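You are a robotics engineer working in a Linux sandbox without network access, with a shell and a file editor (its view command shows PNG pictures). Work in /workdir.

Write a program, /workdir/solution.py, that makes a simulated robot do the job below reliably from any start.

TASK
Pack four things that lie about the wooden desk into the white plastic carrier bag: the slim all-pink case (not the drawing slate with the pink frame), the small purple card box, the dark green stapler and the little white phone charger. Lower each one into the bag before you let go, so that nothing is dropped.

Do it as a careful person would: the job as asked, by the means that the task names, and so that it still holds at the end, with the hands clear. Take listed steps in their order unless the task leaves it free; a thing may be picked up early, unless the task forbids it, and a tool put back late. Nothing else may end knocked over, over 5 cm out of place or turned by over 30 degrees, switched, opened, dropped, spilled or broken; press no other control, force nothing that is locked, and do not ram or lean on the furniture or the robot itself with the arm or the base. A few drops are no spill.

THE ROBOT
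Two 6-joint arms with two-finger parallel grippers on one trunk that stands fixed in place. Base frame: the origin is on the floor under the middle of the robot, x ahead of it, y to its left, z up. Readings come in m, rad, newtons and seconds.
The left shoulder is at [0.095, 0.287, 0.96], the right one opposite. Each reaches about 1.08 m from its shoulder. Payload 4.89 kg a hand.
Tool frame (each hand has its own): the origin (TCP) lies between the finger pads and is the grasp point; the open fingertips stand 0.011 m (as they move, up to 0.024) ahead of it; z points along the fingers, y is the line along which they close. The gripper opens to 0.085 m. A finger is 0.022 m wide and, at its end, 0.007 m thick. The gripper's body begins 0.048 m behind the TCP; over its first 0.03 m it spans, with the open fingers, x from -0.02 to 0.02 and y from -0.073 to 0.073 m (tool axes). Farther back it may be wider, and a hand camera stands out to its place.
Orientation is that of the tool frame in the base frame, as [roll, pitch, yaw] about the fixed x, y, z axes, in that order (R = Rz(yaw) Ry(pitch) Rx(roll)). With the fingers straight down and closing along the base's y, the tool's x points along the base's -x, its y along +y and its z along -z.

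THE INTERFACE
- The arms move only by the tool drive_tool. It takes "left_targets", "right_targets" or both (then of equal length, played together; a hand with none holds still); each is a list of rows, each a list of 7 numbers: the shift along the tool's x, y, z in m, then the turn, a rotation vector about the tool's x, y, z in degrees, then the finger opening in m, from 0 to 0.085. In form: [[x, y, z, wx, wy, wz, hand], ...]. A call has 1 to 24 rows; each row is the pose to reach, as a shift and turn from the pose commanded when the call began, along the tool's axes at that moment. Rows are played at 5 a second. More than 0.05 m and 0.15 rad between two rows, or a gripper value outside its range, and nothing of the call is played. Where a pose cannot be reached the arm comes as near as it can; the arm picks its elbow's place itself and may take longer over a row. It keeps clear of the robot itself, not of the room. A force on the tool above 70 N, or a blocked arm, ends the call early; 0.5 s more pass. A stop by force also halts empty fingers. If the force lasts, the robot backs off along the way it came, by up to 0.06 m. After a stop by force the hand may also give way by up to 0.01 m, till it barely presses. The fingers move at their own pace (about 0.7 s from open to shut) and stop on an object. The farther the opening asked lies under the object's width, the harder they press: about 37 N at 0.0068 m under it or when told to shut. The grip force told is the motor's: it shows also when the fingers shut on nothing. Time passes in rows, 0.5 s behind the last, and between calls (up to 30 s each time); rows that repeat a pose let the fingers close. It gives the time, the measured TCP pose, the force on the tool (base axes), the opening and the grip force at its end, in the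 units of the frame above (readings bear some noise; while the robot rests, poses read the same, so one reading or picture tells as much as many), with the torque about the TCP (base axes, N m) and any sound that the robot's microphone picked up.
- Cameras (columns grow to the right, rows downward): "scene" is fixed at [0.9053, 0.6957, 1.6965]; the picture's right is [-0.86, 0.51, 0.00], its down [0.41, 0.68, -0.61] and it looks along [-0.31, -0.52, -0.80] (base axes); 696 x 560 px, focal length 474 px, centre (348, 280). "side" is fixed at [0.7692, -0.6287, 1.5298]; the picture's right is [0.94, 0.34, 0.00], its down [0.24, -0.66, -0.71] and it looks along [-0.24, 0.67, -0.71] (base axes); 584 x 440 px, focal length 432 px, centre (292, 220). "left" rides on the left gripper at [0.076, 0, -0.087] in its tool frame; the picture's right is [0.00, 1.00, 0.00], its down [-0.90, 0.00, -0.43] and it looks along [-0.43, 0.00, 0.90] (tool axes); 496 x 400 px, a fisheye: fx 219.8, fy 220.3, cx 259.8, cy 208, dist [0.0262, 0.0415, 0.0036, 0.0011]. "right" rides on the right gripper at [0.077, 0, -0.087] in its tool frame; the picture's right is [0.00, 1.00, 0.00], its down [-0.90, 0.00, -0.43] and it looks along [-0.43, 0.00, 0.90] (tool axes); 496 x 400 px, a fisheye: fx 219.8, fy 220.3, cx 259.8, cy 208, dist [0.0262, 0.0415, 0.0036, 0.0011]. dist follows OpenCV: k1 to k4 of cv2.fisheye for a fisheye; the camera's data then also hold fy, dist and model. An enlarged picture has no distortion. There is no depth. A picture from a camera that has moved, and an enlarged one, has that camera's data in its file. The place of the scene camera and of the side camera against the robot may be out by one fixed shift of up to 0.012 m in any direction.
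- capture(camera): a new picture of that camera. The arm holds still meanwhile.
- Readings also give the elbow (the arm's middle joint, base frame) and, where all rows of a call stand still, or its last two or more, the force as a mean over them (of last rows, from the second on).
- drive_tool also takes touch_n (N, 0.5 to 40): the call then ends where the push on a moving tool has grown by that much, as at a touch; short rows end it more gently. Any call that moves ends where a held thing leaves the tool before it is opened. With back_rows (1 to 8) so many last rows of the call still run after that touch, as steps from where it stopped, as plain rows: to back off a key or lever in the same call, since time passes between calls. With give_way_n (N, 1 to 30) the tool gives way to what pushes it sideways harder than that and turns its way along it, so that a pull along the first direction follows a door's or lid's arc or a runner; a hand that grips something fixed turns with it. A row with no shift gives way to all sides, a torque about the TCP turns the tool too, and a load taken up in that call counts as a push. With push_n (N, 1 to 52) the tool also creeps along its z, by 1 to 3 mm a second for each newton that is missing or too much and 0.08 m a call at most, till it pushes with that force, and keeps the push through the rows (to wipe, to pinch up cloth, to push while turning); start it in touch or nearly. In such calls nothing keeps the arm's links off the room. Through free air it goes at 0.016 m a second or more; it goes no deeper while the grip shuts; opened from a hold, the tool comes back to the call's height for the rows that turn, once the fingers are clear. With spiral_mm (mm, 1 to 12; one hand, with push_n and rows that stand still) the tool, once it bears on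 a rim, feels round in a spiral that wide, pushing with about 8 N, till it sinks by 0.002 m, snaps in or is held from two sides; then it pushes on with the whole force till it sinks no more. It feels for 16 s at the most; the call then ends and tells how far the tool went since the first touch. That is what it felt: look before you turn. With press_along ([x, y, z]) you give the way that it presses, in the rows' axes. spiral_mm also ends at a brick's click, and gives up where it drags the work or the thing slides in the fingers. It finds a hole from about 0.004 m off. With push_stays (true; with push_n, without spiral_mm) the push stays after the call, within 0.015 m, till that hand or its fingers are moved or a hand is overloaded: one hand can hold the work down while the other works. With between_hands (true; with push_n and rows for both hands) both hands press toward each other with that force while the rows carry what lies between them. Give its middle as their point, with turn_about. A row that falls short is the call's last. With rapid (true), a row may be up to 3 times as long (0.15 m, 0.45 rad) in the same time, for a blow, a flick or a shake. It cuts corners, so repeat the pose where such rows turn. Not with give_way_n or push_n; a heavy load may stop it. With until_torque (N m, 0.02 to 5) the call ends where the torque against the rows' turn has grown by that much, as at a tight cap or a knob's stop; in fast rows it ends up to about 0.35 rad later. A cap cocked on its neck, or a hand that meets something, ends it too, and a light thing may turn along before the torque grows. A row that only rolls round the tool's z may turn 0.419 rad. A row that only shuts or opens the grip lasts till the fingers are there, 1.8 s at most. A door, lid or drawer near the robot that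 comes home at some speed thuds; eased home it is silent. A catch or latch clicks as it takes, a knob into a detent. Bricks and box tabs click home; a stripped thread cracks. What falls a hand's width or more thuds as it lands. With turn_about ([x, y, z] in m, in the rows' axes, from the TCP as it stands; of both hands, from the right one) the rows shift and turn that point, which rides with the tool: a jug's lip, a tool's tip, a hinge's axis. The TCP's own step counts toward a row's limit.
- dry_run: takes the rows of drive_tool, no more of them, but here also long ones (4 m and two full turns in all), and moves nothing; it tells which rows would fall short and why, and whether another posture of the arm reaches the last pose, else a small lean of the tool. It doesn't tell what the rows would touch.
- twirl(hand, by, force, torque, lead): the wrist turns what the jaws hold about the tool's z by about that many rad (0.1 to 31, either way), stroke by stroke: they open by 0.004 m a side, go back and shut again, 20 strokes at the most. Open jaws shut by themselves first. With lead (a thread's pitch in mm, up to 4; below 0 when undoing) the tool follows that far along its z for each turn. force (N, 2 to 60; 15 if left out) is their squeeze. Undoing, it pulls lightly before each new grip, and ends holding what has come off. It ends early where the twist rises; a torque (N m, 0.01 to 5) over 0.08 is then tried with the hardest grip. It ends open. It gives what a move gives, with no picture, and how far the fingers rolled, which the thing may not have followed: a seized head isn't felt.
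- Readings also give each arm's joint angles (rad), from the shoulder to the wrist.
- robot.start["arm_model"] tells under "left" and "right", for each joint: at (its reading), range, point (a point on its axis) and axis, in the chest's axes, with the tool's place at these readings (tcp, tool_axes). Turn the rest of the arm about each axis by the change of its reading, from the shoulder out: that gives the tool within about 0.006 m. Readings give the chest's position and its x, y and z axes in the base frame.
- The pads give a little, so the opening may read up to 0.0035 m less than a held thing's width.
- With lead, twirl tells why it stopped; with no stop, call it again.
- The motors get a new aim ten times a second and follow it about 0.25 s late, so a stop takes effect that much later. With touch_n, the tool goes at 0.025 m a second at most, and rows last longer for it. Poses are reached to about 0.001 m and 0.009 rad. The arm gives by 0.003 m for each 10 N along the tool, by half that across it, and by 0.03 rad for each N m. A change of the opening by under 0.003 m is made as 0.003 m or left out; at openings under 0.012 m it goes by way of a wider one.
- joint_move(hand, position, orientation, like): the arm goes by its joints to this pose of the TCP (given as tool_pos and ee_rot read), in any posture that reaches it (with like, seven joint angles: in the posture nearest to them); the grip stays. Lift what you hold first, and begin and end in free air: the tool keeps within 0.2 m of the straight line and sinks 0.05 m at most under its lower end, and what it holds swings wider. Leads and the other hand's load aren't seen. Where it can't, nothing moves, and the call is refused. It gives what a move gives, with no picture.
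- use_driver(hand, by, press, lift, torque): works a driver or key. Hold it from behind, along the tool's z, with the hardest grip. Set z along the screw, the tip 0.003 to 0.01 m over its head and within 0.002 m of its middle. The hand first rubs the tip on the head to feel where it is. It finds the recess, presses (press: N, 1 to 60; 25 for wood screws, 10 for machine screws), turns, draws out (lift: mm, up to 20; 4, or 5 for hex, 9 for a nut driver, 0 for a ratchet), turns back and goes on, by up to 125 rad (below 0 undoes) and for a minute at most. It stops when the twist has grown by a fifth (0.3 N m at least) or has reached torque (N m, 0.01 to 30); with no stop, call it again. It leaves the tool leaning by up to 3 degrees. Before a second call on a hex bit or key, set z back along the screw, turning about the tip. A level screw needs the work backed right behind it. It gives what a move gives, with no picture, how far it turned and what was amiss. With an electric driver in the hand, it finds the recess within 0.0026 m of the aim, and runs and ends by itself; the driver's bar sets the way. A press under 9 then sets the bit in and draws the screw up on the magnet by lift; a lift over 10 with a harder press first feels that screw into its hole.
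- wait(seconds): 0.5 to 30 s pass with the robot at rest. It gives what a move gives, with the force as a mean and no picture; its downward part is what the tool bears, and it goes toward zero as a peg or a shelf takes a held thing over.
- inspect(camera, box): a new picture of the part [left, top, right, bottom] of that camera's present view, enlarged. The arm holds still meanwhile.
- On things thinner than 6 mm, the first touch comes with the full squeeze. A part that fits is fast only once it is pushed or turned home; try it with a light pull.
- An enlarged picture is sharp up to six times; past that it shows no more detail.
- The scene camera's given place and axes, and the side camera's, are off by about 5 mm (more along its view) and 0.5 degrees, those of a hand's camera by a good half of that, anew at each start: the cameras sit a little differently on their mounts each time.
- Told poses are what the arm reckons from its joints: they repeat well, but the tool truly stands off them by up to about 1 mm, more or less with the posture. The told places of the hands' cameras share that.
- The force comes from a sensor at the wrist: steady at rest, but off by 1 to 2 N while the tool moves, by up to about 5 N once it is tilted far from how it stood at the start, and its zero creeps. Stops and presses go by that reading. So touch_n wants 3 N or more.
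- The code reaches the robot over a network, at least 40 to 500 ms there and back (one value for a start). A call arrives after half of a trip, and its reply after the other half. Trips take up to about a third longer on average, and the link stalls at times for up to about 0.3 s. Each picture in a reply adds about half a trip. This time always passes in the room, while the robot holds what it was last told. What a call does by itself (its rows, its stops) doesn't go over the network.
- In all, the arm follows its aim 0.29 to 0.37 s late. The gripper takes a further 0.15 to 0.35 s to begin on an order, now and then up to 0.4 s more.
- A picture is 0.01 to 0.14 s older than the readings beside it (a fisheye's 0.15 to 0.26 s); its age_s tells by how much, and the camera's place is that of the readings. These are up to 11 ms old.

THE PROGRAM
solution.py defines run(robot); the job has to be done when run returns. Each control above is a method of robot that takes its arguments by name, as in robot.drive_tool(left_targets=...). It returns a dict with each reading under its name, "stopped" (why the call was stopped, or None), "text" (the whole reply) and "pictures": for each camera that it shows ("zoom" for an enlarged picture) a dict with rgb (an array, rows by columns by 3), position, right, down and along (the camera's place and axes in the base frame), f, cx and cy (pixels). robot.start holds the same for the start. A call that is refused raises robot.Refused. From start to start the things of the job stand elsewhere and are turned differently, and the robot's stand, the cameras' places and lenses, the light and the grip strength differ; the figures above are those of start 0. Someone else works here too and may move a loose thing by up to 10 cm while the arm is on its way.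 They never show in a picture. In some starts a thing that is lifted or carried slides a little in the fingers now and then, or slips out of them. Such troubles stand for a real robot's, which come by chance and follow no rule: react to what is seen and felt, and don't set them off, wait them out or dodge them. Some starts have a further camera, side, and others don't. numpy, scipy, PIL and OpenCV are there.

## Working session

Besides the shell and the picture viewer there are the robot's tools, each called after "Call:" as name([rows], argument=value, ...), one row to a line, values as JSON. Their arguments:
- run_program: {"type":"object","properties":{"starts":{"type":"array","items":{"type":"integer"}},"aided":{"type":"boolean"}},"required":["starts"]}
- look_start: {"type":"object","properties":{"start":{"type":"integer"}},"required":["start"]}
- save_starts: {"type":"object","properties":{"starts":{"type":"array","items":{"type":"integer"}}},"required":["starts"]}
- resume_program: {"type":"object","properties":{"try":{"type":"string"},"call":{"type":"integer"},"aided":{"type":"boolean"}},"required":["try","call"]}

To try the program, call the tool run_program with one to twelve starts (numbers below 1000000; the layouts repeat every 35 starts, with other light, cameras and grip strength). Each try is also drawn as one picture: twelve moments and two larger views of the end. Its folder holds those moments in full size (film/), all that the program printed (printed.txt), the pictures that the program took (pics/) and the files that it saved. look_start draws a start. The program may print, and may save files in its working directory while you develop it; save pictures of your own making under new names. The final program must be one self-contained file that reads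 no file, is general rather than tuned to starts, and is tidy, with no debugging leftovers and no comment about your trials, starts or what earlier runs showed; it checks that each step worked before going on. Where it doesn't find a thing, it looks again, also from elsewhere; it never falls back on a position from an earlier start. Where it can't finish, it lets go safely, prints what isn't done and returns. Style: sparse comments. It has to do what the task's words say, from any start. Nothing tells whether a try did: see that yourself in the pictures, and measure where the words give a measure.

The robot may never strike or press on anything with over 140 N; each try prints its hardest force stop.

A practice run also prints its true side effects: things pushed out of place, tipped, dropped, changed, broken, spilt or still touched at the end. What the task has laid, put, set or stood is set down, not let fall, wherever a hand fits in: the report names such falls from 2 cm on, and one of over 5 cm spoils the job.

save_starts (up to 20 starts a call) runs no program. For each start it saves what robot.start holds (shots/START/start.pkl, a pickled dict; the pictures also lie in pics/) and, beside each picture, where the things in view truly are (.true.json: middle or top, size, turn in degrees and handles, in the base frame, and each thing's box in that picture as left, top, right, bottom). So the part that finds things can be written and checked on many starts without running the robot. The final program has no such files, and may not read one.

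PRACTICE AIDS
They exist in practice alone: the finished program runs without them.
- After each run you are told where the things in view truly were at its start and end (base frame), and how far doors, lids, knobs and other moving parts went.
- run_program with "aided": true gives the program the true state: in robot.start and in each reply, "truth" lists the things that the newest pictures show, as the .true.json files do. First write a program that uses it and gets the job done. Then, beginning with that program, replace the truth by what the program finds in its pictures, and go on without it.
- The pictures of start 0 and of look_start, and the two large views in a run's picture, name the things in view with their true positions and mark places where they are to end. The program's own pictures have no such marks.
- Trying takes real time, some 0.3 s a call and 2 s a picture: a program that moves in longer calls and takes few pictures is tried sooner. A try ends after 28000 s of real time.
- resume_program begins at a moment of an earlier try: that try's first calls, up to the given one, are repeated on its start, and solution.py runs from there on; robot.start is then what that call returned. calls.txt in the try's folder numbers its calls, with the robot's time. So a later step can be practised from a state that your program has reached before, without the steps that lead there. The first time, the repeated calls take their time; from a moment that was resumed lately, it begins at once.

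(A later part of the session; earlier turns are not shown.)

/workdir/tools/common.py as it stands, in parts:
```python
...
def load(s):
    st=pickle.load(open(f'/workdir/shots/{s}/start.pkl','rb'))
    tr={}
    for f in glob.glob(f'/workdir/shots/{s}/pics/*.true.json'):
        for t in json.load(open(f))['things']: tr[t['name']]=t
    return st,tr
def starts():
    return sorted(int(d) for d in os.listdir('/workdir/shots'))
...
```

View /workdir/viz/a.png

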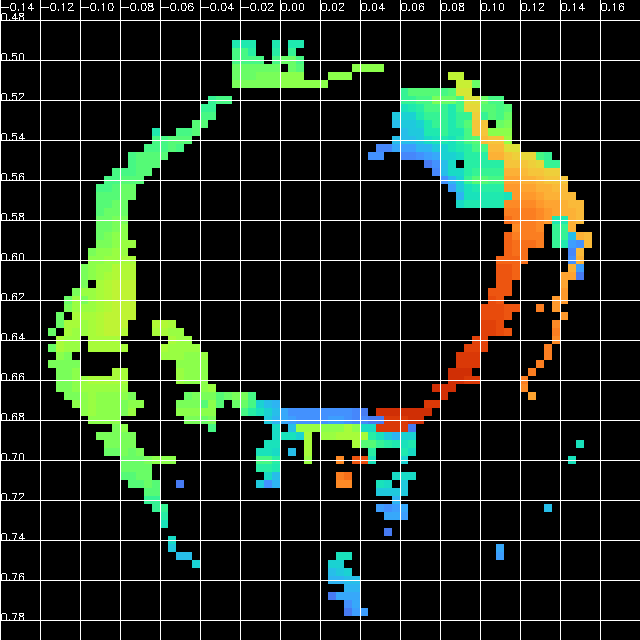

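```bash
cd /workdir; ls; ls runs tools; cat tools/common.py; cat tools/st3.py; cat tools/explore_base.py
```

```text
pics
runs
shots
solution.py
start0
tools
viz
runs:
003_start0
004_start0
005_start0
006_start1
006_start6
007_start0

tools:
bagcloud.npy
clr.py
common.py
explore_base.py
list.py
m.py
mp.py
st2.py
st3.py
sweep.py
import pickle, json, glob, os, numpy as np, cv2
def load(s):
    st=pickle.load(open(f'/workdir/shots/{s}/start.pkl','rb'))
    tr={}
    for f in glob.glob(f'/workdir/shots/{s}/pics/*.true.json'):
        for t in json.load(open(f))['things']: tr[t['name']]=t
    return st,tr
def starts():
    return sorted(int(d) for d in os.listdir('/workdir/shots'))
def save(fn,rgb): cv2.imwrite('/workdir/viz/'+fn,np.ascontiguousarray(rgb[...,::-1]) if rgb.ndim==3 else rgb)
def grid(ims,cols):
    h=max(i.shape[0] for i in ims); w=max(i.shape[1] for i in ims)
    rows=(len(ims)+cols-1)//cols
    o=np.zeros((rows*h,cols*w,3),np.uint8)
    for k,i in enumerate(ims):
        if i.ndim==2: i=np.dstack([i]*3)
        o[(k//cols)*h:(k//cols)*h+i.shape[0],(k%cols)*w:(k%cols)*w+i.shape[1]]=i
    return o
def project(pic,P):
    P=np.asarray(P,float); d=P-np.asarray(pic['position'])
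    x=d@np.asarray(pic['right']); y=d@np.asarray(pic['down']); z=d@np.asarray(pic['along'])
    if pic.get('model')=='fisheye':
        r=np.hypot(x,y)+1e-12; t=np.arctan2(r,z); k=pic['dist']
        td=t*(1+k[0]*t**2+k[1]*t**4+k[2]*t**6+k[3]*t**8)
        return np.stack([pic['f']*td*x/r+pic['cx'],pic['fy']*td*y/r+pic['cy']],-1)
    z=np.maximum(z,1e-6)
    return np.stack([pic['f']*x/z+pic['cx'],pic.get('fy',pic['f'])*y/z+pic['cy']],-1)
def ray(pic,uv):
    uv=np.asarray(uv,float)
    x=(uv[...,0]-pic['cx'])/pic['f']; y=(uv[...,1]-pic['cy'])/pic.get('fy',pic['f'])
    if pic.get('model')=='fisheye':
        td=np.hypot(x,y)+1e-12; t=td.copy(); k=pic['dist']
        for _ in range(20): t=t-(t*(1+k[0]*t**2+k[1]*t**4+k[2]*t**6+k[3]*t**8)-td)/(1+3*k[0]*t**2+5*k[1]*t**4+7*k[2]*t**6+9*k[3]*t**8)
        x,y,z=x/td*np.sin(t),y/td*np.sin(t),np.cos(t)
    else: z=np.ones_like(x)
    d=x[...,None]*np.asarray(pic['right'])+y[...,None]*np.asarray(pic['down'])+z[...,None]*np.asarray(pic['along'])
    return d/np.linalg.norm(d,axis=-1,keepdims=True)
def onz(pic,uv,z):
    d=ray(pic,uv); p=np.asarray(pic['position'])
    return p+d*((z-p[2])/d[...,2])[...,None]
def tri(obs):
    A=np.zeros((3,3)); b=np.zeros(3)
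    for pic,uv in obs:
        d=ray(pic,np.array(uv,float)); M=np.eye(3)-np.outer(d,d); A+=M; b+=M@np.asarray(pic['position'])
    return np.linalg.solve(A,b)
def ortho(pic,x0,x1,y0,y1,z,res=0.001,gridl=0.05):
    X,Y=np.meshgrid(np.arange(x0,x1,res),np.arange(y0,y1,res),indexing='ij')
    uv=project(pic,np.dstack([X,Y,np.full_like(X,z)])).astype(np.float32)
    im=cv2.remap(pic['rgb'],uv[...,0]-.5,uv[...,1]-.5,cv2.INTER_LINEAR)
    if gridl:
        ov=im.copy()
        for x in np.arange(np.ceil(x0/gridl)*gridl,x1,gridl):
            r=int(round((x-x0)/res)); cv2.line(ov,(0,r),(im.shape[1],r),(255,255,0),1); cv2.putText(im,f'{x:.2f}',(0,r),0,0.4,(255,255,0)); cv2.putText(ov,f'{x:.2f}',(0,r),0,0.4,(255,255,0))
        for y in np.arange(np.ceil(y0/gridl)*gridl,y1,gridl):
            c=int(round((y-y0)/res)); cv2.line(ov,(c,0),(c,im.shape[0]),(255,255,0),1); cv2.putText(im,f'{y:.2f}',(c,10),0,0.4,(255,255,0)); cv2.putText(ov,f'{y:.2f}',(c,10),0,0.4,(255,255,0))
        im=cv2.addWeighted(im,0.75,ov,0.25,0)
    return im
def lp(fn):
    p=json.load(open(fn[:-4]+'.json')); p['rgb']=cv2.imread(fn)[...,::-1].copy(); return p
from common import *
from st2 import turbo, topmap, gridlines
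import time
def blur(a,s): return cv2.GaussianBlur(a,(0,0),s)
def halve(p):
    q=dict(p); q['rgb']=cv2.resize(p['rgb'].astype(np.float32),None,fx=.5,fy=.5,interpolation=cv2.INTER_AREA)
    for k in('f','cx','cy'): q[k]=p[k]/2
    return q
def texture(p,s1=0.6,s2=2.5):
    g=np.sqrt(p['rgb'].mean(2)+4)
    h=blur(g,s1)-blur(g,s2)
    n=np.percentile(np.abs(h),40)+1e-4
    return h/np.sqrt(blur(h*h,1.5)+(3*n)**2)
def sgm(C,p1,p2,g):
    S=np.zeros_like(C)
    for axis in (0,1):
        c=np.swapaxes(C,0,axis); s=np.swapaxes(S,0,axis); gg=np.swapaxes(g,0,axis)
        for order in (range(c.shape[0]),range(c.shape[0]-1,-1,-1)):
            L=None
            for i in order:
                if L is None: L=c[i].copy()
                else:
                    L-=L.min(1,keepdims=True)
                    m=np.minimum(L,np.maximum(p2/(1+np.abs(gg[i]-gg[j])*6),2*p1)[:,None])
                    m[:,1:]=np.minimum(m[:,1:],L[:,:-1]+p1); m[:,:-1]=np.minimum(m[:,:-1],L[:,1:]+p1)
                    L=c[i]+m
                s[i]+=L; j=i
    return S
def homog(r,p,z):
    H,W=r['rgb'].shape[:2]
    src=np.array([[0,0],[W,0],[W,H],[0,H]],np.float32)*0.5+np.array([W,H],np.float32)/4
    dst=project(p,onz(r,src+.5,z))-.5
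    return cv2.getPerspectiveTransform(src,dst.astype(np.float32))
def stereo(P,zs,win=1.5,p1=0.25,p2=6.0):
    P=[halve(p) for p in P]
    r=P[0]; H,W=r['rgb'].shape[:2]
    F=[texture(p) for p in P]; a=F[0]; aa=blur(a*a,win)
    C=np.empty((H,W,len(zs)),np.float32)
    for i,z in enumerate(zs):
        cs=[]
        for p,f in zip(P[1:],F[1:]):
            b=cv2.warpPerspective(f,homog(r,p,z),(W,H),flags=cv2.INTER_LINEAR|cv2.WARP_INVERSE_MAP)
            cs.append(2*blur(a*b,win)/(aa+blur(b*b,win)+0.12))
        cs=np.array(cs)
        C[...,i]=1-(cs.sum(0)-0.75*cs.min(0))/(len(cs)-0.75)
    g=blur(np.sqrt(r['rgb'].mean(2)+4),0.7)
    S=sgm(C,p1,p2,g); k=S.argmin(2)
    conf=1-np.take_along_axis(C,k[...,None],2)[...,0]
    kk=k.astype(np.int16); cv2.filterSpeckles(kk,-1,60,2)
    conf[kk<0]=-1
    uv=np.dstack(np.meshgrid((np.arange(W)+.5),(np.arange(H)+.5)))
    return onz(r,uv,zs[k]),conf
if __name__=='__main__':
    fs=sorted(glob.glob('../runs/005_start0/pics/*zoom.png'))
    S6=pickle.load(open('../runs/006_start6/sets.pkl','rb')); S1=pickle.load(open('../runs/006_start1/sets.pkl','rb'))
    G=lambda S,t,i=0:[s for s in S if s['tag']==t][i]['pics']
    sets=[([lp(f) for f in fs[:5]],0.94),(G(S6,'bag'),0.94),(G(S6,'bag',3),0.94),([lp(f) for f in fs[5:10]],0.88),(G(S1,'toy harmonica case'),0.88),(G(S6,'stapler'),.88)]
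    ims=[]
    for k,(P,hi) in enumerate(sets):
        t=time.time(); zs=np.arange(0.705,hi,0.004 if hi>.9 else 0.003); X,c=stereo(P,zs); print(time.time()-t)
        col=turbo(X[...,2],hi=hi); col[c<0.45]//=2; col[c<-.5]=0
        ims+=[P[0]['rgb'],cv2.resize(col,None,fx=2,fy=2,interpolation=0)]
        if k==0: np.save('bagcloud.npy',np.c_[X[c>-.5],c[c>-.5],halve(P[0])['rgb'][c>-.5]])
    save('a.png',cv2.resize(grid(ims,4),None,fx=.8,fy=.8,interpolation=cv2.INTER_AREA))
import numpy as np, cv2, pickle
from scipy.spatial.transform import Rotation as Rot
def down(yaw, tilt=0):
    return Rot.from_euler('z',yaw).as_matrix()@Rot.from_euler('y',tilt).as_matrix()@np.diag([-1.,1,-1])
class R:
    def __init__(s,robot):
        s.r=robot; s.last=robot.start
        s.p={h:np.array(robot.start[h+'_tool_pos']) for h in('left','right')}
        s.R={h:Rot.from_euler('xyz',robot.start[h+'_ee_rot']).as_matrix() for h in('left','right')}
        s.g={h:0.085 for h in('left','right')}
        s.log=[]
    def go(s,h,p,Rm=None,g=None,step=0.04,**kw):
        p=np.array(p,float); Rm=s.R[h] if Rm is None else Rm; g=s.g[h] if g is None else g
        while True:
            m=np.array(s.last[h+'_tool_pos'])
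            if np.linalg.norm(m-s.p[h])>0.004: s.p[h]=m; s.R[h]=Rot.from_euler('xyz',s.last[h+'_ee_rot']).as_matrix()
            d=s.R[h].T@(p-s.p[h]); w=Rot.from_matrix(s.R[h].T@Rm).as_rotvec()
            n=max(1,int(np.ceil(max(np.linalg.norm(d)/step,np.linalg.norm(w)/0.14))))
            m=min(n,24)
            rows=[[*map(float,d*k/n),*map(float,np.degrees(w*k/n)),g] for k in range(1,m+1)]
            o=s.r.drive_tool(**{h+'_targets':rows},**kw); s.last=o
            s.p[h]=s.p[h]+s.R[h]@d*m/n; s.R[h]=s.R[h]@Rot.from_rotvec(w*m/n).as_matrix(); s.g[h]=g
            if o['stopped']:
                print('STOP',o['stopped'][:60]); s.p[h]=np.array(o[h+'_tool_pos']); s.R[h]=Rot.from_euler('xyz',o[h+'_ee_rot']).as_matrix(); break
            if m==n: break
        b=[t for t in o.get('truth',[]) if 'bag' in t['name']]
        print(h[0],o[h+'_tool_pos'],'w',o[h+'_grip_width'],'t',o['time'],*([b[0]['centre'],b[0]['corners'],b[0]['top_z']] if b else []))
        return o
    def cap(s,c):
        o=s.r.capture(camera=c); s.log.append(o); return o
    def zoom(s,c,box):
        o=s.r.inspect(camera=c,box=box); s.log.append(o); return o
```

```bash
cd /workdir; cat tools/clr.py; cat solution.py; cat tools/st2.py | head -80
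```

```text
from common import *
from st2 import turbo, topmap, gridlines
from scipy.spatial.transform import Rotation as Rot
import itertools
C=np.load('bagcloud.npy'); ok=(C[:,3]>0.4)&(C[:,4:].min(1)>90)&(np.hypot(C[:,0]-.63,C[:,1]-.03)<.16)&(C[:,2]>0.745)
Q=C[ok,:3]; _,i=np.unique((Q/0.004).astype(int),axis=0,return_index=True); Q=Q[i]; print(len(Q))
def parts(w):
    # x forward, y closing, z up from the finger tips
    B=[]
    for s in(1,-1):
        for (x0,x1,y0,y1,z0,z1) in [(-.011,.011,w/2,w/2+.007,0,.006),(-.011,.011,w/2,w/2+.014,.006,.04),(-.019,.019,0,w/2+.032,.04,.06),(-.019,.019,0,(w/2+.032+.069)/2,.06,.08),(-.019,.019,0,.069,.08,.115)]:
            B.append([[x0,min(s*y0,s*y1),z0],[x1,max(s*y0,s*y1),z1]])
    B+=[[[-.038,-.027,.122],[.038,.027,.2]],[[-.027,-.038,.122],[.027,.038,.2]],[[.03,-.015,.105],[.055,.015,.145]],[[-.1,-.013,.105],[-.038,.013,.14]]]
    return np.array(B)
def clear(o,yaw,roll,w,L,pitch=0,off=0,lift=0.003,detail=False):
    F=(Rot.from_euler('z',yaw)*Rot.from_euler('x',roll)).as_matrix(); q=(Q-o)@F
    B=parts(w+0.008); Rp=Rot.from_euler('y',pitch).as_matrix()
    cs=np.array([[[b[i][0],b[j][1],b[k][2]] for i,j,k in itertools.product((0,1),repeat=3)] for b in B])@Rp.T+[off,0,lift]
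    B=np.stack([cs.min(1),cs.max(1)],1); B=np.concatenate([B,[[[-L/2,-w/2,0],[L/2,w/2,.02]]]]); B[:,1,2]=9
    d=np.linalg.norm(np.maximum(np.maximum(B[:,None,0]-q,q-B[:,None,1]),0),axis=2)
    d=np.sort(d,1)[:,2]
    return np.array([d[:5].min(),d[5:10].min(),d[10:12].min(),d[12],d[13],d[14]])*1000
print('       +yknuckle -yknuckle body box cam obj')
print('007 card',clear([.613,.02,.73],0,0,.06,.09).round()); print('007 case',clear([.61,.012,.75],0,0,.039,.105,.2,-.028).round())
print('006 case',clear([.62,-.012,.73],0,0,.039,.105,.26,-.028).round()); print('004 card',clear([.625,.062,.73],0,0,.06,.09).round())
for name,w,L,pitch,off,lift in [('card',.06,.09,0,0,.003),('case',.039,.105,.2,-.028,.005),('stapler',.03,.118,0,0,.02),('charger',.034,.056,-.15,0,.004)]:
  for z in(.73,.75):
    print(name,z)
    for y in np.arange(-.04,.1,.015):
        best=max(((clear([x,y,z+abs(np.sin(r))*w/2],np.radians(a),r,w,L,pitch,off,lift).min(),x,a,r) for x in np.arange(.59,.66,.01) for a in(-30,-15,0,15,30) for r in(-.3,-.15,0,.15,.3)))
        print(f'  y {y:.3f} clr {best[0]:.0f} x {best[1]:.2f} yaw {best[2]} roll {best[3]}',clear([best[1],y,z+abs(np.sin(best[3]))*w/2],np.radians(best[2]),best[3],w,L,pitch,off,lift).round())
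M=topmap(Q,np.ones(len(Q),bool),.47,.79,-.14,.18,0.004); m=turbo(M,hi=.94); m[M==0]=0
save('a.png',gridlines(cv2.resize(m,(640,640),interpolation=0),.47,-.14,0.32/640,0.02))
import numpy as np, cv2, pickle
from scipy.spatial.transform import Rotation as Rot
def down(yaw, tilt=0):
    return Rot.from_euler('z',yaw).as_matrix()@Rot.from_euler('y',tilt).as_matrix()@np.diag([-1.,1,-1])
class R:
    def __init__(s,robot):
        s.r=robot; s.last=robot.start
        s.p={h:np.array(robot.start[h+'_tool_pos']) for h in('left','right')}
        s.R={h:Rot.from_euler('xyz',robot.start[h+'_ee_rot']).as_matrix() for h in('left','right')}
        s.g={h:0.085 for h in('left','right')}
        s.log=[]
    def go(s,h,p,Rm=None,g=None,step=0.04,**kw):
        p=np.array(p,float); Rm=s.R[h] if Rm is None else Rm; g=s.g[h] if g is None else g
        while True:
            m=np.array(s.last[h+'_tool_pos'])
            if np.linalg.norm(m-s.p[h])>0.004: s.p[h]=m; s.R[h]=Rot.from_euler('xyz',s.last[h+'_ee_rot']).as_matrix()
            d=s.R[h].T@(p-s.p[h]); w=Rot.from_matrix(s.R[h].T@Rm).as_rotvec()
            n=max(1,int(np.ceil(max(np.linalg.norm(d)/step,np.linalg.norm(w)/0.14))))
            m=min(n,24)
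            rows=[[*map(float,d*k/n),*map(float,np.degrees(w*k/n)),g] for k in range(1,m+1)]
            o=s.r.drive_tool(**{h+'_targets':rows},**kw); s.last=o
            s.p[h]=s.p[h]+s.R[h]@d*m/n; s.R[h]=s.R[h]@Rot.from_rotvec(w*m/n).as_matrix(); s.g[h]=g
            if o['stopped']:
                print('STOP',o['stopped'][:60]); s.p[h]=np.array(o[h+'_tool_pos']); s.R[h]=Rot.from_euler('xyz',o[h+'_ee_rot']).as_matrix(); break
            if m==n: break
        b=[t for t in o.get('truth',[]) if 'bag' in t['name']]
        print(h[0],o[h+'_tool_pos'],'w',o[h+'_grip_width'],'t',o['time'],*([b[0]['centre'],b[0]['corners'],b[0]['top_z']] if b else []))
        return o
    def cap(s,c):
        o=s.r.capture(camera=c); s.log.append(o); return o
    def zoom(s,c,box):
        o=s.r.inspect(camera=c,box=box); s.log.append(o); return o
def tip(w): return 0.011+(np.sqrt(0.0571**2-(w/2-0.005)**2)-0.043)*0.94
def run(robot):
    r=R(robot)
    T={t['name']:t for t in robot.start['truth']}
    off=np.array(T['white carrier bag']['centre'])-[0.646,0.032,0.778]; off[2]=0
    park={'left':[0.58,0.45,1.05],'right':[0.58,-0.33,1.05]}
    def upd(o):
        for t in o.get('truth',[]): T[t['name']]=t
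    for h in park: r.go(h,park[h],down(0))
    plan=[('card box','left',0,0.06,0,0,[0.612,0.020],0.728),
          ('toy harmonica case','right',0,0.039,-0.028,0.2,[0.610,0.012],0.748),]
    for name,h,dy,w,shift,tilt,entry,floor in plan:
        for k in range(3):
            t=T[name]; yaw=np.radians(t['yaw']+dy); ax=np.array([np.cos(yaw),np.sin(yaw),0]); c=np.array(t['centre'])+ax*shift
            yaw=(yaw+np.pi/2+0.01)%np.pi-np.pi/2-0.01
            z0=t['foot_top_z'][0]; Rg=down(yaw,tilt)
            c[2]=z0+0.003+0.011*abs(np.sin(tilt)); g=c-Rg[:,2]*tip(w)
            print('=====',name,c,yaw)
            r.go(h,g+[0,0,0.17],Rg,g=min(w+0.016,0.085))
            r.go(h,g+[0,0,0.06]); o=r.cap(h); upd(o)
            if np.linalg.norm(np.array(T[name]['centre'])-t['centre'])<0.003: break
            print('MOVED',T[name]); r.go(h,g+[0,0,0.17])
        r.go(h,g+[0,0,0.03])
        o=r.go(h,g,touch_n=4)
        o=r.go(h,r.p[h],g=0.0)
        Rp=down(0,tilt); centre=np.array([*t['centre'][:2],z0])
        rel=Rp@Rg.T@(g-centre)
        o=r.go(h,[g[0],g[1],0.975]); r.cap('side')
        e=np.array([*entry,0])+off+rel
        r.go(h,[e[0],e[1],0.975],Rp); r.cap(h)
        for z in np.arange(0.92,floor+0.005,-0.02): r.go(h,e+[0,0,z],step=0.01)
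        o=r.go(h,e+[0,0,floor-0.01],touch_n=3); print('expected',floor+rel[2])
        r.cap(h)
        o=r.go(h,r.p[h],g=min(w+0.008,0.085))
        for z in np.arange(floor+0.02,0.95,0.03): r.go(h,e+[0,0,z],step=0.015)
        r.go(h,np.array([0.68,0.025,1.08])+off,down(0)); r.zoom(h,[150,50,370,270])
        robot.wait(seconds=10); r.go(h,r.p[h])
        r.go(h,park[h],down(0),g=0.085)
from common import *
import time
def blur(a,s): return cv2.GaussianBlur(a,(0,0),s)
def texture(p,s1=1.0,s2=3.0):
    g=np.sqrt(p['rgb'].astype(np.float32).mean(2)+4)
    h=blur(g,s1)-blur(g,s2)
    n=np.median(np.abs(h))+1e-4
    return h/np.sqrt(blur(h*h,2.0)+(1.5*n)**2)
def sgm(C,p1,p2,g):
    S=np.zeros_like(C)
    for axis in (0,1):
        c=np.swapaxes(C,0,axis); s=np.swapaxes(S,0,axis); gg=np.swapaxes(g,0,axis)
        for order in (range(c.shape[0]),range(c.shape[0]-1,-1,-1)):
            L=None
            for i in order:
                if L is None: L=c[i].copy()
                else:
                    L-=L.min(1,keepdims=True)
                    m=np.minimum(L,np.maximum(p2/(1+np.abs(gg[i]-gg[j])*8),2*p1)[:,None])
                    m[:,1:]=np.minimum(m[:,1:],L[:,:-1]+p1); m[:,:-1]=np.minimum(m[:,:-1],L[:,1:]+p1)
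                    L=c[i]+m
                s[i]+=L; j=i
    return S
def homog(r,p,z):
    H,W=r['rgb'].shape[:2]
    src=np.array([[0,0],[W,0],[W,H],[0,H]],np.float32)*0.5+np.array([W,H],np.float32)/4
    dst=project(p,onz(r,src+.5,z))-.5
    return cv2.getPerspectiveTransform(src,dst.astype(np.float32))
def stereo(P,zs,step=2,win=2.0,p1=0.12,p2=2.0):
    r=P[0]; H,W=r['rgb'].shape[:2]
    F=[texture(p) for p in P]; a=F[0]; aa=blur(a*a,win)
    C=np.empty((H//step,W//step,len(zs)),np.float32)
    for i,z in enumerate(zs):
        cs=[]
        for p,f in zip(P[1:],F[1:]):
            b=cv2.warpPerspective(f,homog(r,p,z),(W,H),flags=cv2.INTER_LINEAR|cv2.WARP_INVERSE_MAP)
            cs.append(cv2.resize(blur(a*b,win)/np.sqrt((aa+.05)*(blur(b*b,win)+.05)),(W//step,H//step),interpolation=cv2.INTER_AREA))
        cs=np.array(cs)
        C[...,i]=1-(cs.sum(0)-0.75*cs.min(0))/(len(cs)-0.75)
    g=cv2.resize(np.sqrt(r['rgb'].astype(np.float32).mean(2)+4),(W//step,H//step),interpolation=cv2.INTER_AREA)
    S=sgm(C,p1,p2,g); k=S.argmin(2)
    conf=1-np.take_along_axis(C,k[...,None],2)[...,0]
    uv=np.dstack(np.meshgrid((np.arange(W//step)+.5)*step,(np.arange(H//step)+.5)*step))
    Z=zs[k]
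    return onz(r,uv,Z),conf
def turbo(Z,lo=0.715,hi=0.93): return cv2.applyColorMap(np.clip((Z-lo)/(hi-lo)*255,0,255).astype(np.uint8),cv2.COLORMAP_TURBO)[...,::-1].copy()
def topmap(X,ok,x0,x1,y0,y1,res=0.002):
    M=np.zeros((int((x1-x0)/res),int((y1-y0)/res)))
    q=X[ok]; i=((q[:,0]-x0)/res).astype(int); j=((q[:,1]-y0)/res).astype(int); m=(i>=0)&(j>=0)&(i<M.shape[0])&(j<M.shape[1])
    np.maximum.at(M,(i[m],j[m]),q[m,2]); return M
def gridlines(im,x0,y0,res,gl=0.05):
    for x in np.arange(np.ceil(x0/gl)*gl,x0+im.shape[0]*res,gl):
        r=int((x-x0)/res); cv2.line(im,(0,r),(999,r),(255,255,255)); cv2.putText(im,f'{x:.2f}',(0,r),0,0.35,(255,255,255))
    for y in np.arange(np.ceil(y0/gl)*gl,y0+im.shape[1]*res,gl):
        c=int((y-y0)/res); cv2.line(im,(c,0),(c,999),(255,255,255)); cv2.putText(im,f'{y:.2f}',(c,10),0,0.35,(255,255,255))
    return im
if __name__=='__main__':
    fs=sorted(glob.glob('../runs/005_start0/pics/*zoom.png'))
    ims=[]
    for k,(hi,x0,y0) in enumerate([(0.94,0.45,-0.17),(0.88,0.48,-0.42),(0.86,0.53,0.25)]):
        P=[lp(f) for f in fs[5*k:5*k+5]]; print(P[0]['rgb'].shape,P[0]['f'])
        t=time.time(); zs=np.arange(0.705,hi,0.004 if k==0 else 0.0025); X,c=stereo(P,zs); print(time.time()-t)
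        col=turbo(X[...,2],hi=hi); col[c<0.3]//=3
        M=topmap(X,c>0.3,x0,x0+0.4,y0,y0+0.4,0.0025); m=turbo(M,hi=hi); m[M==0]=0
        m=gridlines(cv2.resize(m,(496,496),interpolation=0),x0,y0,0.4/496)
        ims+=[P[0]['rgb'],cv2.resize(col,None,fx=2,fy=2,interpolation=0),m]
        if k==0: np.save('bagcloud.npy',X[c>0.3])
    save('a.png',grid(ims,3))
```

View /workdir/start0/pics/000_scene.png

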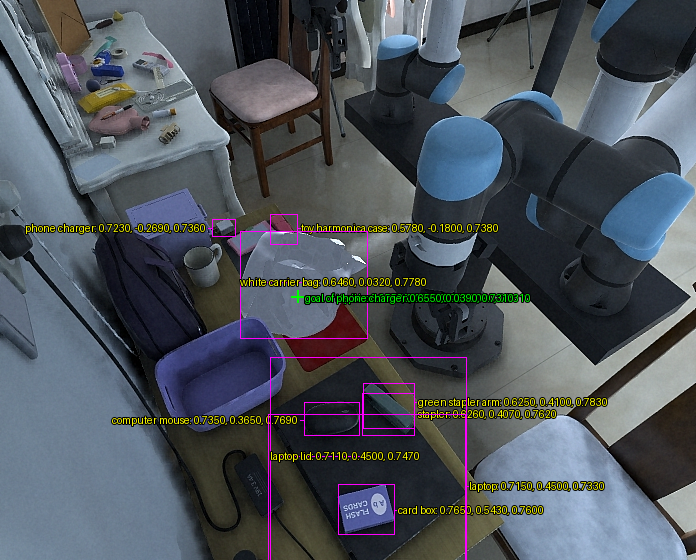

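```bash
cd /workdir; cat tools/mp.py; ls runs/005_start0/pics | head -60; ls runs/007_start0/pics; python3 - <<'E'
import sys; sys.path.insert(0,'tools')
from common import *
for s in starts():
    st,tr=load(s)
    b=np.array(tr['white carrier bag']['centre'])[:2]-[0.646,0.032]
    out=[f'{s:2d} off {b.round(2)}']
    for n in ['toy harmonica case','phone charger','card box','stapler']:
        t=tr.get(n)
        out.append(f"{n[:6]} {(np.array(t['centre'])[:2]).round(3)} {t['yaw']:.0f}" if t else n[:6]+' -')
    print(' | '.join(out), st['left_tool_pos'], st['right_tool_pos'])
E
```

```text
from common import *
import sys
out=sys.argv[1]; cols=int(sys.argv[2])
ims=[cv2.imread(f)[...,::-1].copy() for f in sys.argv[3:]]
for i,f in zip(ims,sys.argv[3:]): cv2.putText(i,os.path.basename(f)[:-4],(3,14),0,0.5,(255,255,0),1)
save(out,grid(ims,cols))
000_left.json
000_left.png
000_right.json
000_right.png
000_scene.json
000_scene.png
000_side.json
000_side.png
003_zoom.json
003_zoom.png
006_zoom.json
006_zoom.png
008_zoom.json
008_zoom.png
010_zoom.json
010_zoom.png
013_zoom.json
013_zoom.png
015_zoom.json
015_zoom.png
018_zoom.json
018_zoom.png
020_zoom.json
020_zoom.png
022_zoom.json
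022_zoom.png
025_zoom.json
025_zoom.png
029_zoom.json
029_zoom.png
031_zoom.json
031_zoom.png
033_zoom.json
033_zoom.png
036_zoom.json
036_zoom.png
038_zoom.json
038_zoom.png
042_left.json
042_left.png
043_zoom.json
043_zoom.png
047_zoom.json
047_zoom.png
049_zoom.json
049_zoom.png
052_zoom.json
052_zoom.png
054_zoom.json
054_zoom.png
057_zoom.json
057_zoom.png
000_left.json
000_left.png
000_right.json
000_right.png
000_scene.json
000_scene.png
000_side.json
000_side.png
006_left.json
006_left.png
012_side.json
012_side.png
015_left.json
015_left.png
031_left.json
031_left.png
044_zoom.json
044_zoom.png
052_right.json
052_right.png
058_side.json
058_side.png
061_right.json
061_right.png
075_right.json
075_right.png
088_zoom.json
088_zoom.png
 0 off [0. 0.] | toy ha [ 0.578 -0.18 ] -90 | phone  [ 0.723 -0.269] -85 | card b [0.765 0.543] -18 | staple [0.626 0.407] 106 [0.6073, 0.4252, 1.1279] [0.4537, -0.1396, 1.2132]
 1 off [0.1 0. ] | toy ha [ 0.678 -0.18 ] -90 | phone  [ 0.766 -0.281] 98 | card b [0.844 0.485] 5 | staple [0.73 0.37] -90 [0.5122, 0.2282, 1.1887] [0.4638, -0.0995, 1.1554]
 2 off [0.1 0. ] | toy ha [ 0.678 -0.18 ] -90 | phone  [ 0.823 -0.269] -85 | card b [0.829 0.55 ] 39 | staple [0.73 0.37] -90 [0.5456, 0.2908, 1.1272] [0.5623, -0.2159, 1.1361]
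 3 off [0.   0.05] | toy ha [ 0.578 -0.13 ] -90 | phone  [ 0.723 -0.219] -85 | card b [0.759 0.537] 20 | staple [0.63 0.42] -90 [0.5152, 0.331, 1.2247] [0.4576, -0.1241, 1.2086]
 4 off [0.05 0.05] | toy ha [ 0.628 -0.13 ] -90 | phone  [ 0.643 -0.225] -101 | card b [0.713 0.578] -132 | staple [0.68 0.42] -90 [0.5353, 0.3697, 1.1336] [0.4685, -0.0735, 1.1769]
 5 off [0.05 0.  ] | toy ha [ 0.628 -0.18 ] -90 | phone  [ 0.773 -0.269] -85 | card b [0.742 0.485] 162 | staple [0.68 0.37] -90 [0.5288, 0.2811, 1.146] [0.3774, -0.0911, 1.2305]
 6 off [0.05 0.  ] | toy ha [ 0.628 -0.18 ] -90 | phone  [ 0.645 -0.278] 95 | card b [0.716 0.578] 142 | staple [0.832 0.51 ] -101 [0.483, 0.3535, 1.2075] [0.5424, -0.1422, 1.1551]
 7 off [0.05 0.  ] | toy ha [ 0.628 -0.18 ] -90 | phone  [ 0.72  -0.282] -90 | card b [0.705 0.578] 35 | staple [0.68 0.37] -90 [0.483, 0.2844, 1.2178] [0.4644, -0.0971, 1.2073]
 8 off [0.05 0.  ] | toy ha [ 0.628 -0.18 ] -90 | phone  [ 0.773 -0.269] -85 | card b [0.7   0.547] -54 | staple [0.68 0.37] -90 [0.4978, 0.2582, 1.2125] [0.5239, -0.1989, 1.1994]
 9 off [0.05 0.  ] | toy ha [ 0.628 -0.18 ] -90 | phone  [ 0.773 -0.269] -85 | card b [0.822 0.508] 180 | staple [0.74  0.507] -98 [0.4977, 0.3472, 1.1506] [0.4674, -0.0805, 1.1663]
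10 off [0. 0.] | toy ha [ 0.578 -0.18 ] -90 | phone  [ 0.645 -0.281] -71 | card b [0.705 0.535] 152 | staple [0.63 0.37] -90 [0.4886, 0.3581, 1.1783] [0.5389, -0.1533, 1.1332]
11 off [0. 0.] | toy ha [ 0.578 -0.18 ] -90 | phone  [ 0.723 -0.269] -85 | card b [0.776 0.554] 28 | staple [0.621 0.349] 97 [0.5854, 0.3574, 1.1579] [0.5324, -0.1757, 1.1323]
12 off [0.05 0.05] | toy ha [ 0.628 -0.13 ] -90 | phone  [ 0.773 -0.219] -85 | card b [0.695 0.575] -168 | staple [0.68 0.42] -90 [0.5158, 0.4249, 1.2082] [0.4589, -0.12, 1.1788]
13 off [0.05 0.  ] | toy ha [ 0.628 -0.18 ] -90 | phone  [ 0.773 -0.269] -85 | card b [0.7   0.554] 137 | staple [0.68 0.37] -90 [0.5008, 0.2512, 1.1751] [0.5306, -0.1807, 1.1534]
14 off [0. 0.] | toy ha [ 0.578 -0.18 ] -90 | phone  [ 0.715 -0.28 ] -116 | card b [0.695 0.531] 44 | staple [0.617 0.318] 89 [0.565, 0.3745, 1.1398] [0.5414, -0.1452, 1.1323]
15 off [0.05 0.05] | toy ha [ 0.628 -0.13 ] -90 | phone  [ 0.773 -0.219] -85 | card b [0.734 0.606] 72 | staple [0.683 0.383] 86 [0.449, 0.3353, 1.2015] [0.4667, -0.0838, 1.2046]
16 off [0.05 0.  ] | toy ha [ 0.628 -0.18 ] -90 | phone  [ 0.629 -0.282] -82 | card b [0.787 0.494] -85 | staple [0.68  0.527] 117 [0.484, 0.2826, 1.2348] [0.5436, -0.1371, 1.1644]
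17 off [0. 0.] | toy ha [ 0.578 -0.18 ] -90 | phone  [ 0.657 -0.283] 77 | card b [0.67  0.533] 10 | staple [0.63 0.37] -90 [0.4957, 0.262, 1.1459] [0.5788, -0.2173, 1.1525]
18 off [0.1 0. ] | toy ha [ 0.678 -0.18 ] -90 | phone  [ 0.823 -0.269] -85 | card b [0.744 0.532] 173 | staple [0.719 0.382] 81 [0.5193, 0.2947, 1.163] [0.5324, -0.1758, 1.1646]
19 off [0. 0.] | toy ha [ 0.578 -0.18 ] -90 | phone  [ 0.723 -0.269] -85 | card b [0.724 0.578] -172 | staple [0.651 0.49 ] -4 [0.4505, 0.3337, 1.2191] [0.4644, -0.0957, 1.156]
20 off [0.1 0. ] | toy ha [ 0.678 -0.18 ] -90 | phone  [ 0.691 -0.28 ] 120 | card b [0.862 0.513] -104 | staple [0.73 0.37] -90 [0.5653, 0.3302, 1.2083] [0.5458, -0.1276, 1.1501]
21 off [0.05 0.  ] | toy ha [ 0.628 -0.18 ] -90 | phone  [ 0.773 -0.269] -85 | card b [0.693 0.57 ] -166 | staple [0.824 0.525] 32 [0.4848, 0.2819, 1.2021] [0.5444, -0.1323, 1.131]
22 off [0. 0.] | toy ha [ 0.578 -0.18 ] -90 | phone  [ 0.672 -0.281] 66 | card b [0.63  0.581] -155 | staple [0.63 0.37] -90 [0.501, 0.2512, 1.1846] [0.5656, -0.207, 1.153]
23 off [0.05 0.  ] | toy ha [ 0.628 -0.18 ] -90 | phone  [ 0.773 -0.269] -85 | card b [0.751 0.549] -89 | staple [0.835 0.497] -108 [0.4926, 0.2678, 1.1686] [0.4614, -0.1105, 1.1641]
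24 off [0. 0.] | toy ha [ 0.578 -0.18 ] -90 | phone  [ 0.639 -0.284] -84 | card b [0.704 0.573] 49 | staple [0.744 0.451] 5 [0.5305, 0.3562, 1.2276] [0.5294, -0.1835, 1.1481]
25 off [0.05 0.  ] | toy ha [ 0.628 -0.18 ] -90 | phone  [ 0.773 -0.269] -85 | card b [0.688 0.513] -99 | staple [0.68 0.37] -90 [0.4765, 0.2952, 1.1514] [0.4672, -0.0832, 1.191]
26 off [0.05 0.05] | toy ha [ 0.628 -0.13 ] -90 | phone  [ 0.773 -0.219] -85 | card b [0.728 0.624] 168 | staple [0.68 0.42] -90 [0.6224, 0.4797, 1.125] [0.386, -0.0427, 1.1996]
27 off [0.05 0.  ] | toy ha [ 0.628 -0.18 ] -90 | phone  [ 0.773 -0.269] -85 | card b [0.767 0.549] -118 | staple [0.68 0.37] -90 [0.5502, 0.262, 1.1499] [0.4562, -0.1303, 1.2149]
28 off [0.1 0. ] | toy ha [ 0.678 -0.18 ] -90 | phone  [ 0.823 -0.269] -85 | card b [0.853 0.588] -89 | staple [0.722 0.455] -88 [0.5316, 0.3494, 1.2093] [0.4619, -0.1094, 1.2059]
29 off [0.05 0.  ] | toy ha [ 0.628 -0.18 ] -90 | phone  [ 0.773 -0.269] -85 | card b [0.829 0.514] -6 | staple [0.677 0.345] -76 [0.4981, 0.2582, 1.1291] [0.4657, -0.0943, 1.1752]
30 off [0.05 0.  ] | toy ha [ 0.628 -0.18 ] -90 | phone  [ 0.773 -0.269] -85 | card b [0.794 0.519] -60 | staple [0.68 0.37] -90 [0.4962, 0.2608, 1.1472] [0.4576, -0.1236, 1.188]
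31 off [0.1 0. ] | toy ha [ 0.678 -0.18 ] -90 | phone  [ 0.823 -0.269] -85 | card b [0.875 0.537] -163 | staple [0.762 0.513] 77 [0.4782, 0.2932, 1.233] [0.4672, -0.0811, 1.1696]
32 off [0.05 0.  ] | toy ha [ 0.628 -0.18 ] -90 | phone  [ 0.773 -0.269] -85 | card b [0.698 0.573] 136 | staple [0.68 0.37] -90 [0.4771, 0.2939, 1.1563] [0.3813, -0.0727, 1.2219]
33 off [0.1 0. ] | toy ha [ 0.678 -0.18 ] -90 | phone  [ 0.823 -0.269] -85 | card b [0.892 0.464] -4 | staple [0.794 0.52 ] 98 [0.4678, 0.309, 1.2039] [0.466, -0.0889, 1.1997]
34 off [0.   0.05] | toy ha [ 0.578 -0.13 ] -90 | phone  [ 0.723 -0.219] -85 | card b [0.687 0.628] -45 | staple [0.63  0.375] -85 [0.5262, 0.4361, 1.2248] [0.3807, -0.0741, 1.2285]
```

```bash
cd /workdir/tools; python3 st3.py
```

```text
0.40402984619140625
0.3485903739929199
0.34167051315307617
0.3569304943084717
0.3426809310913086
0.35471010208129883
```

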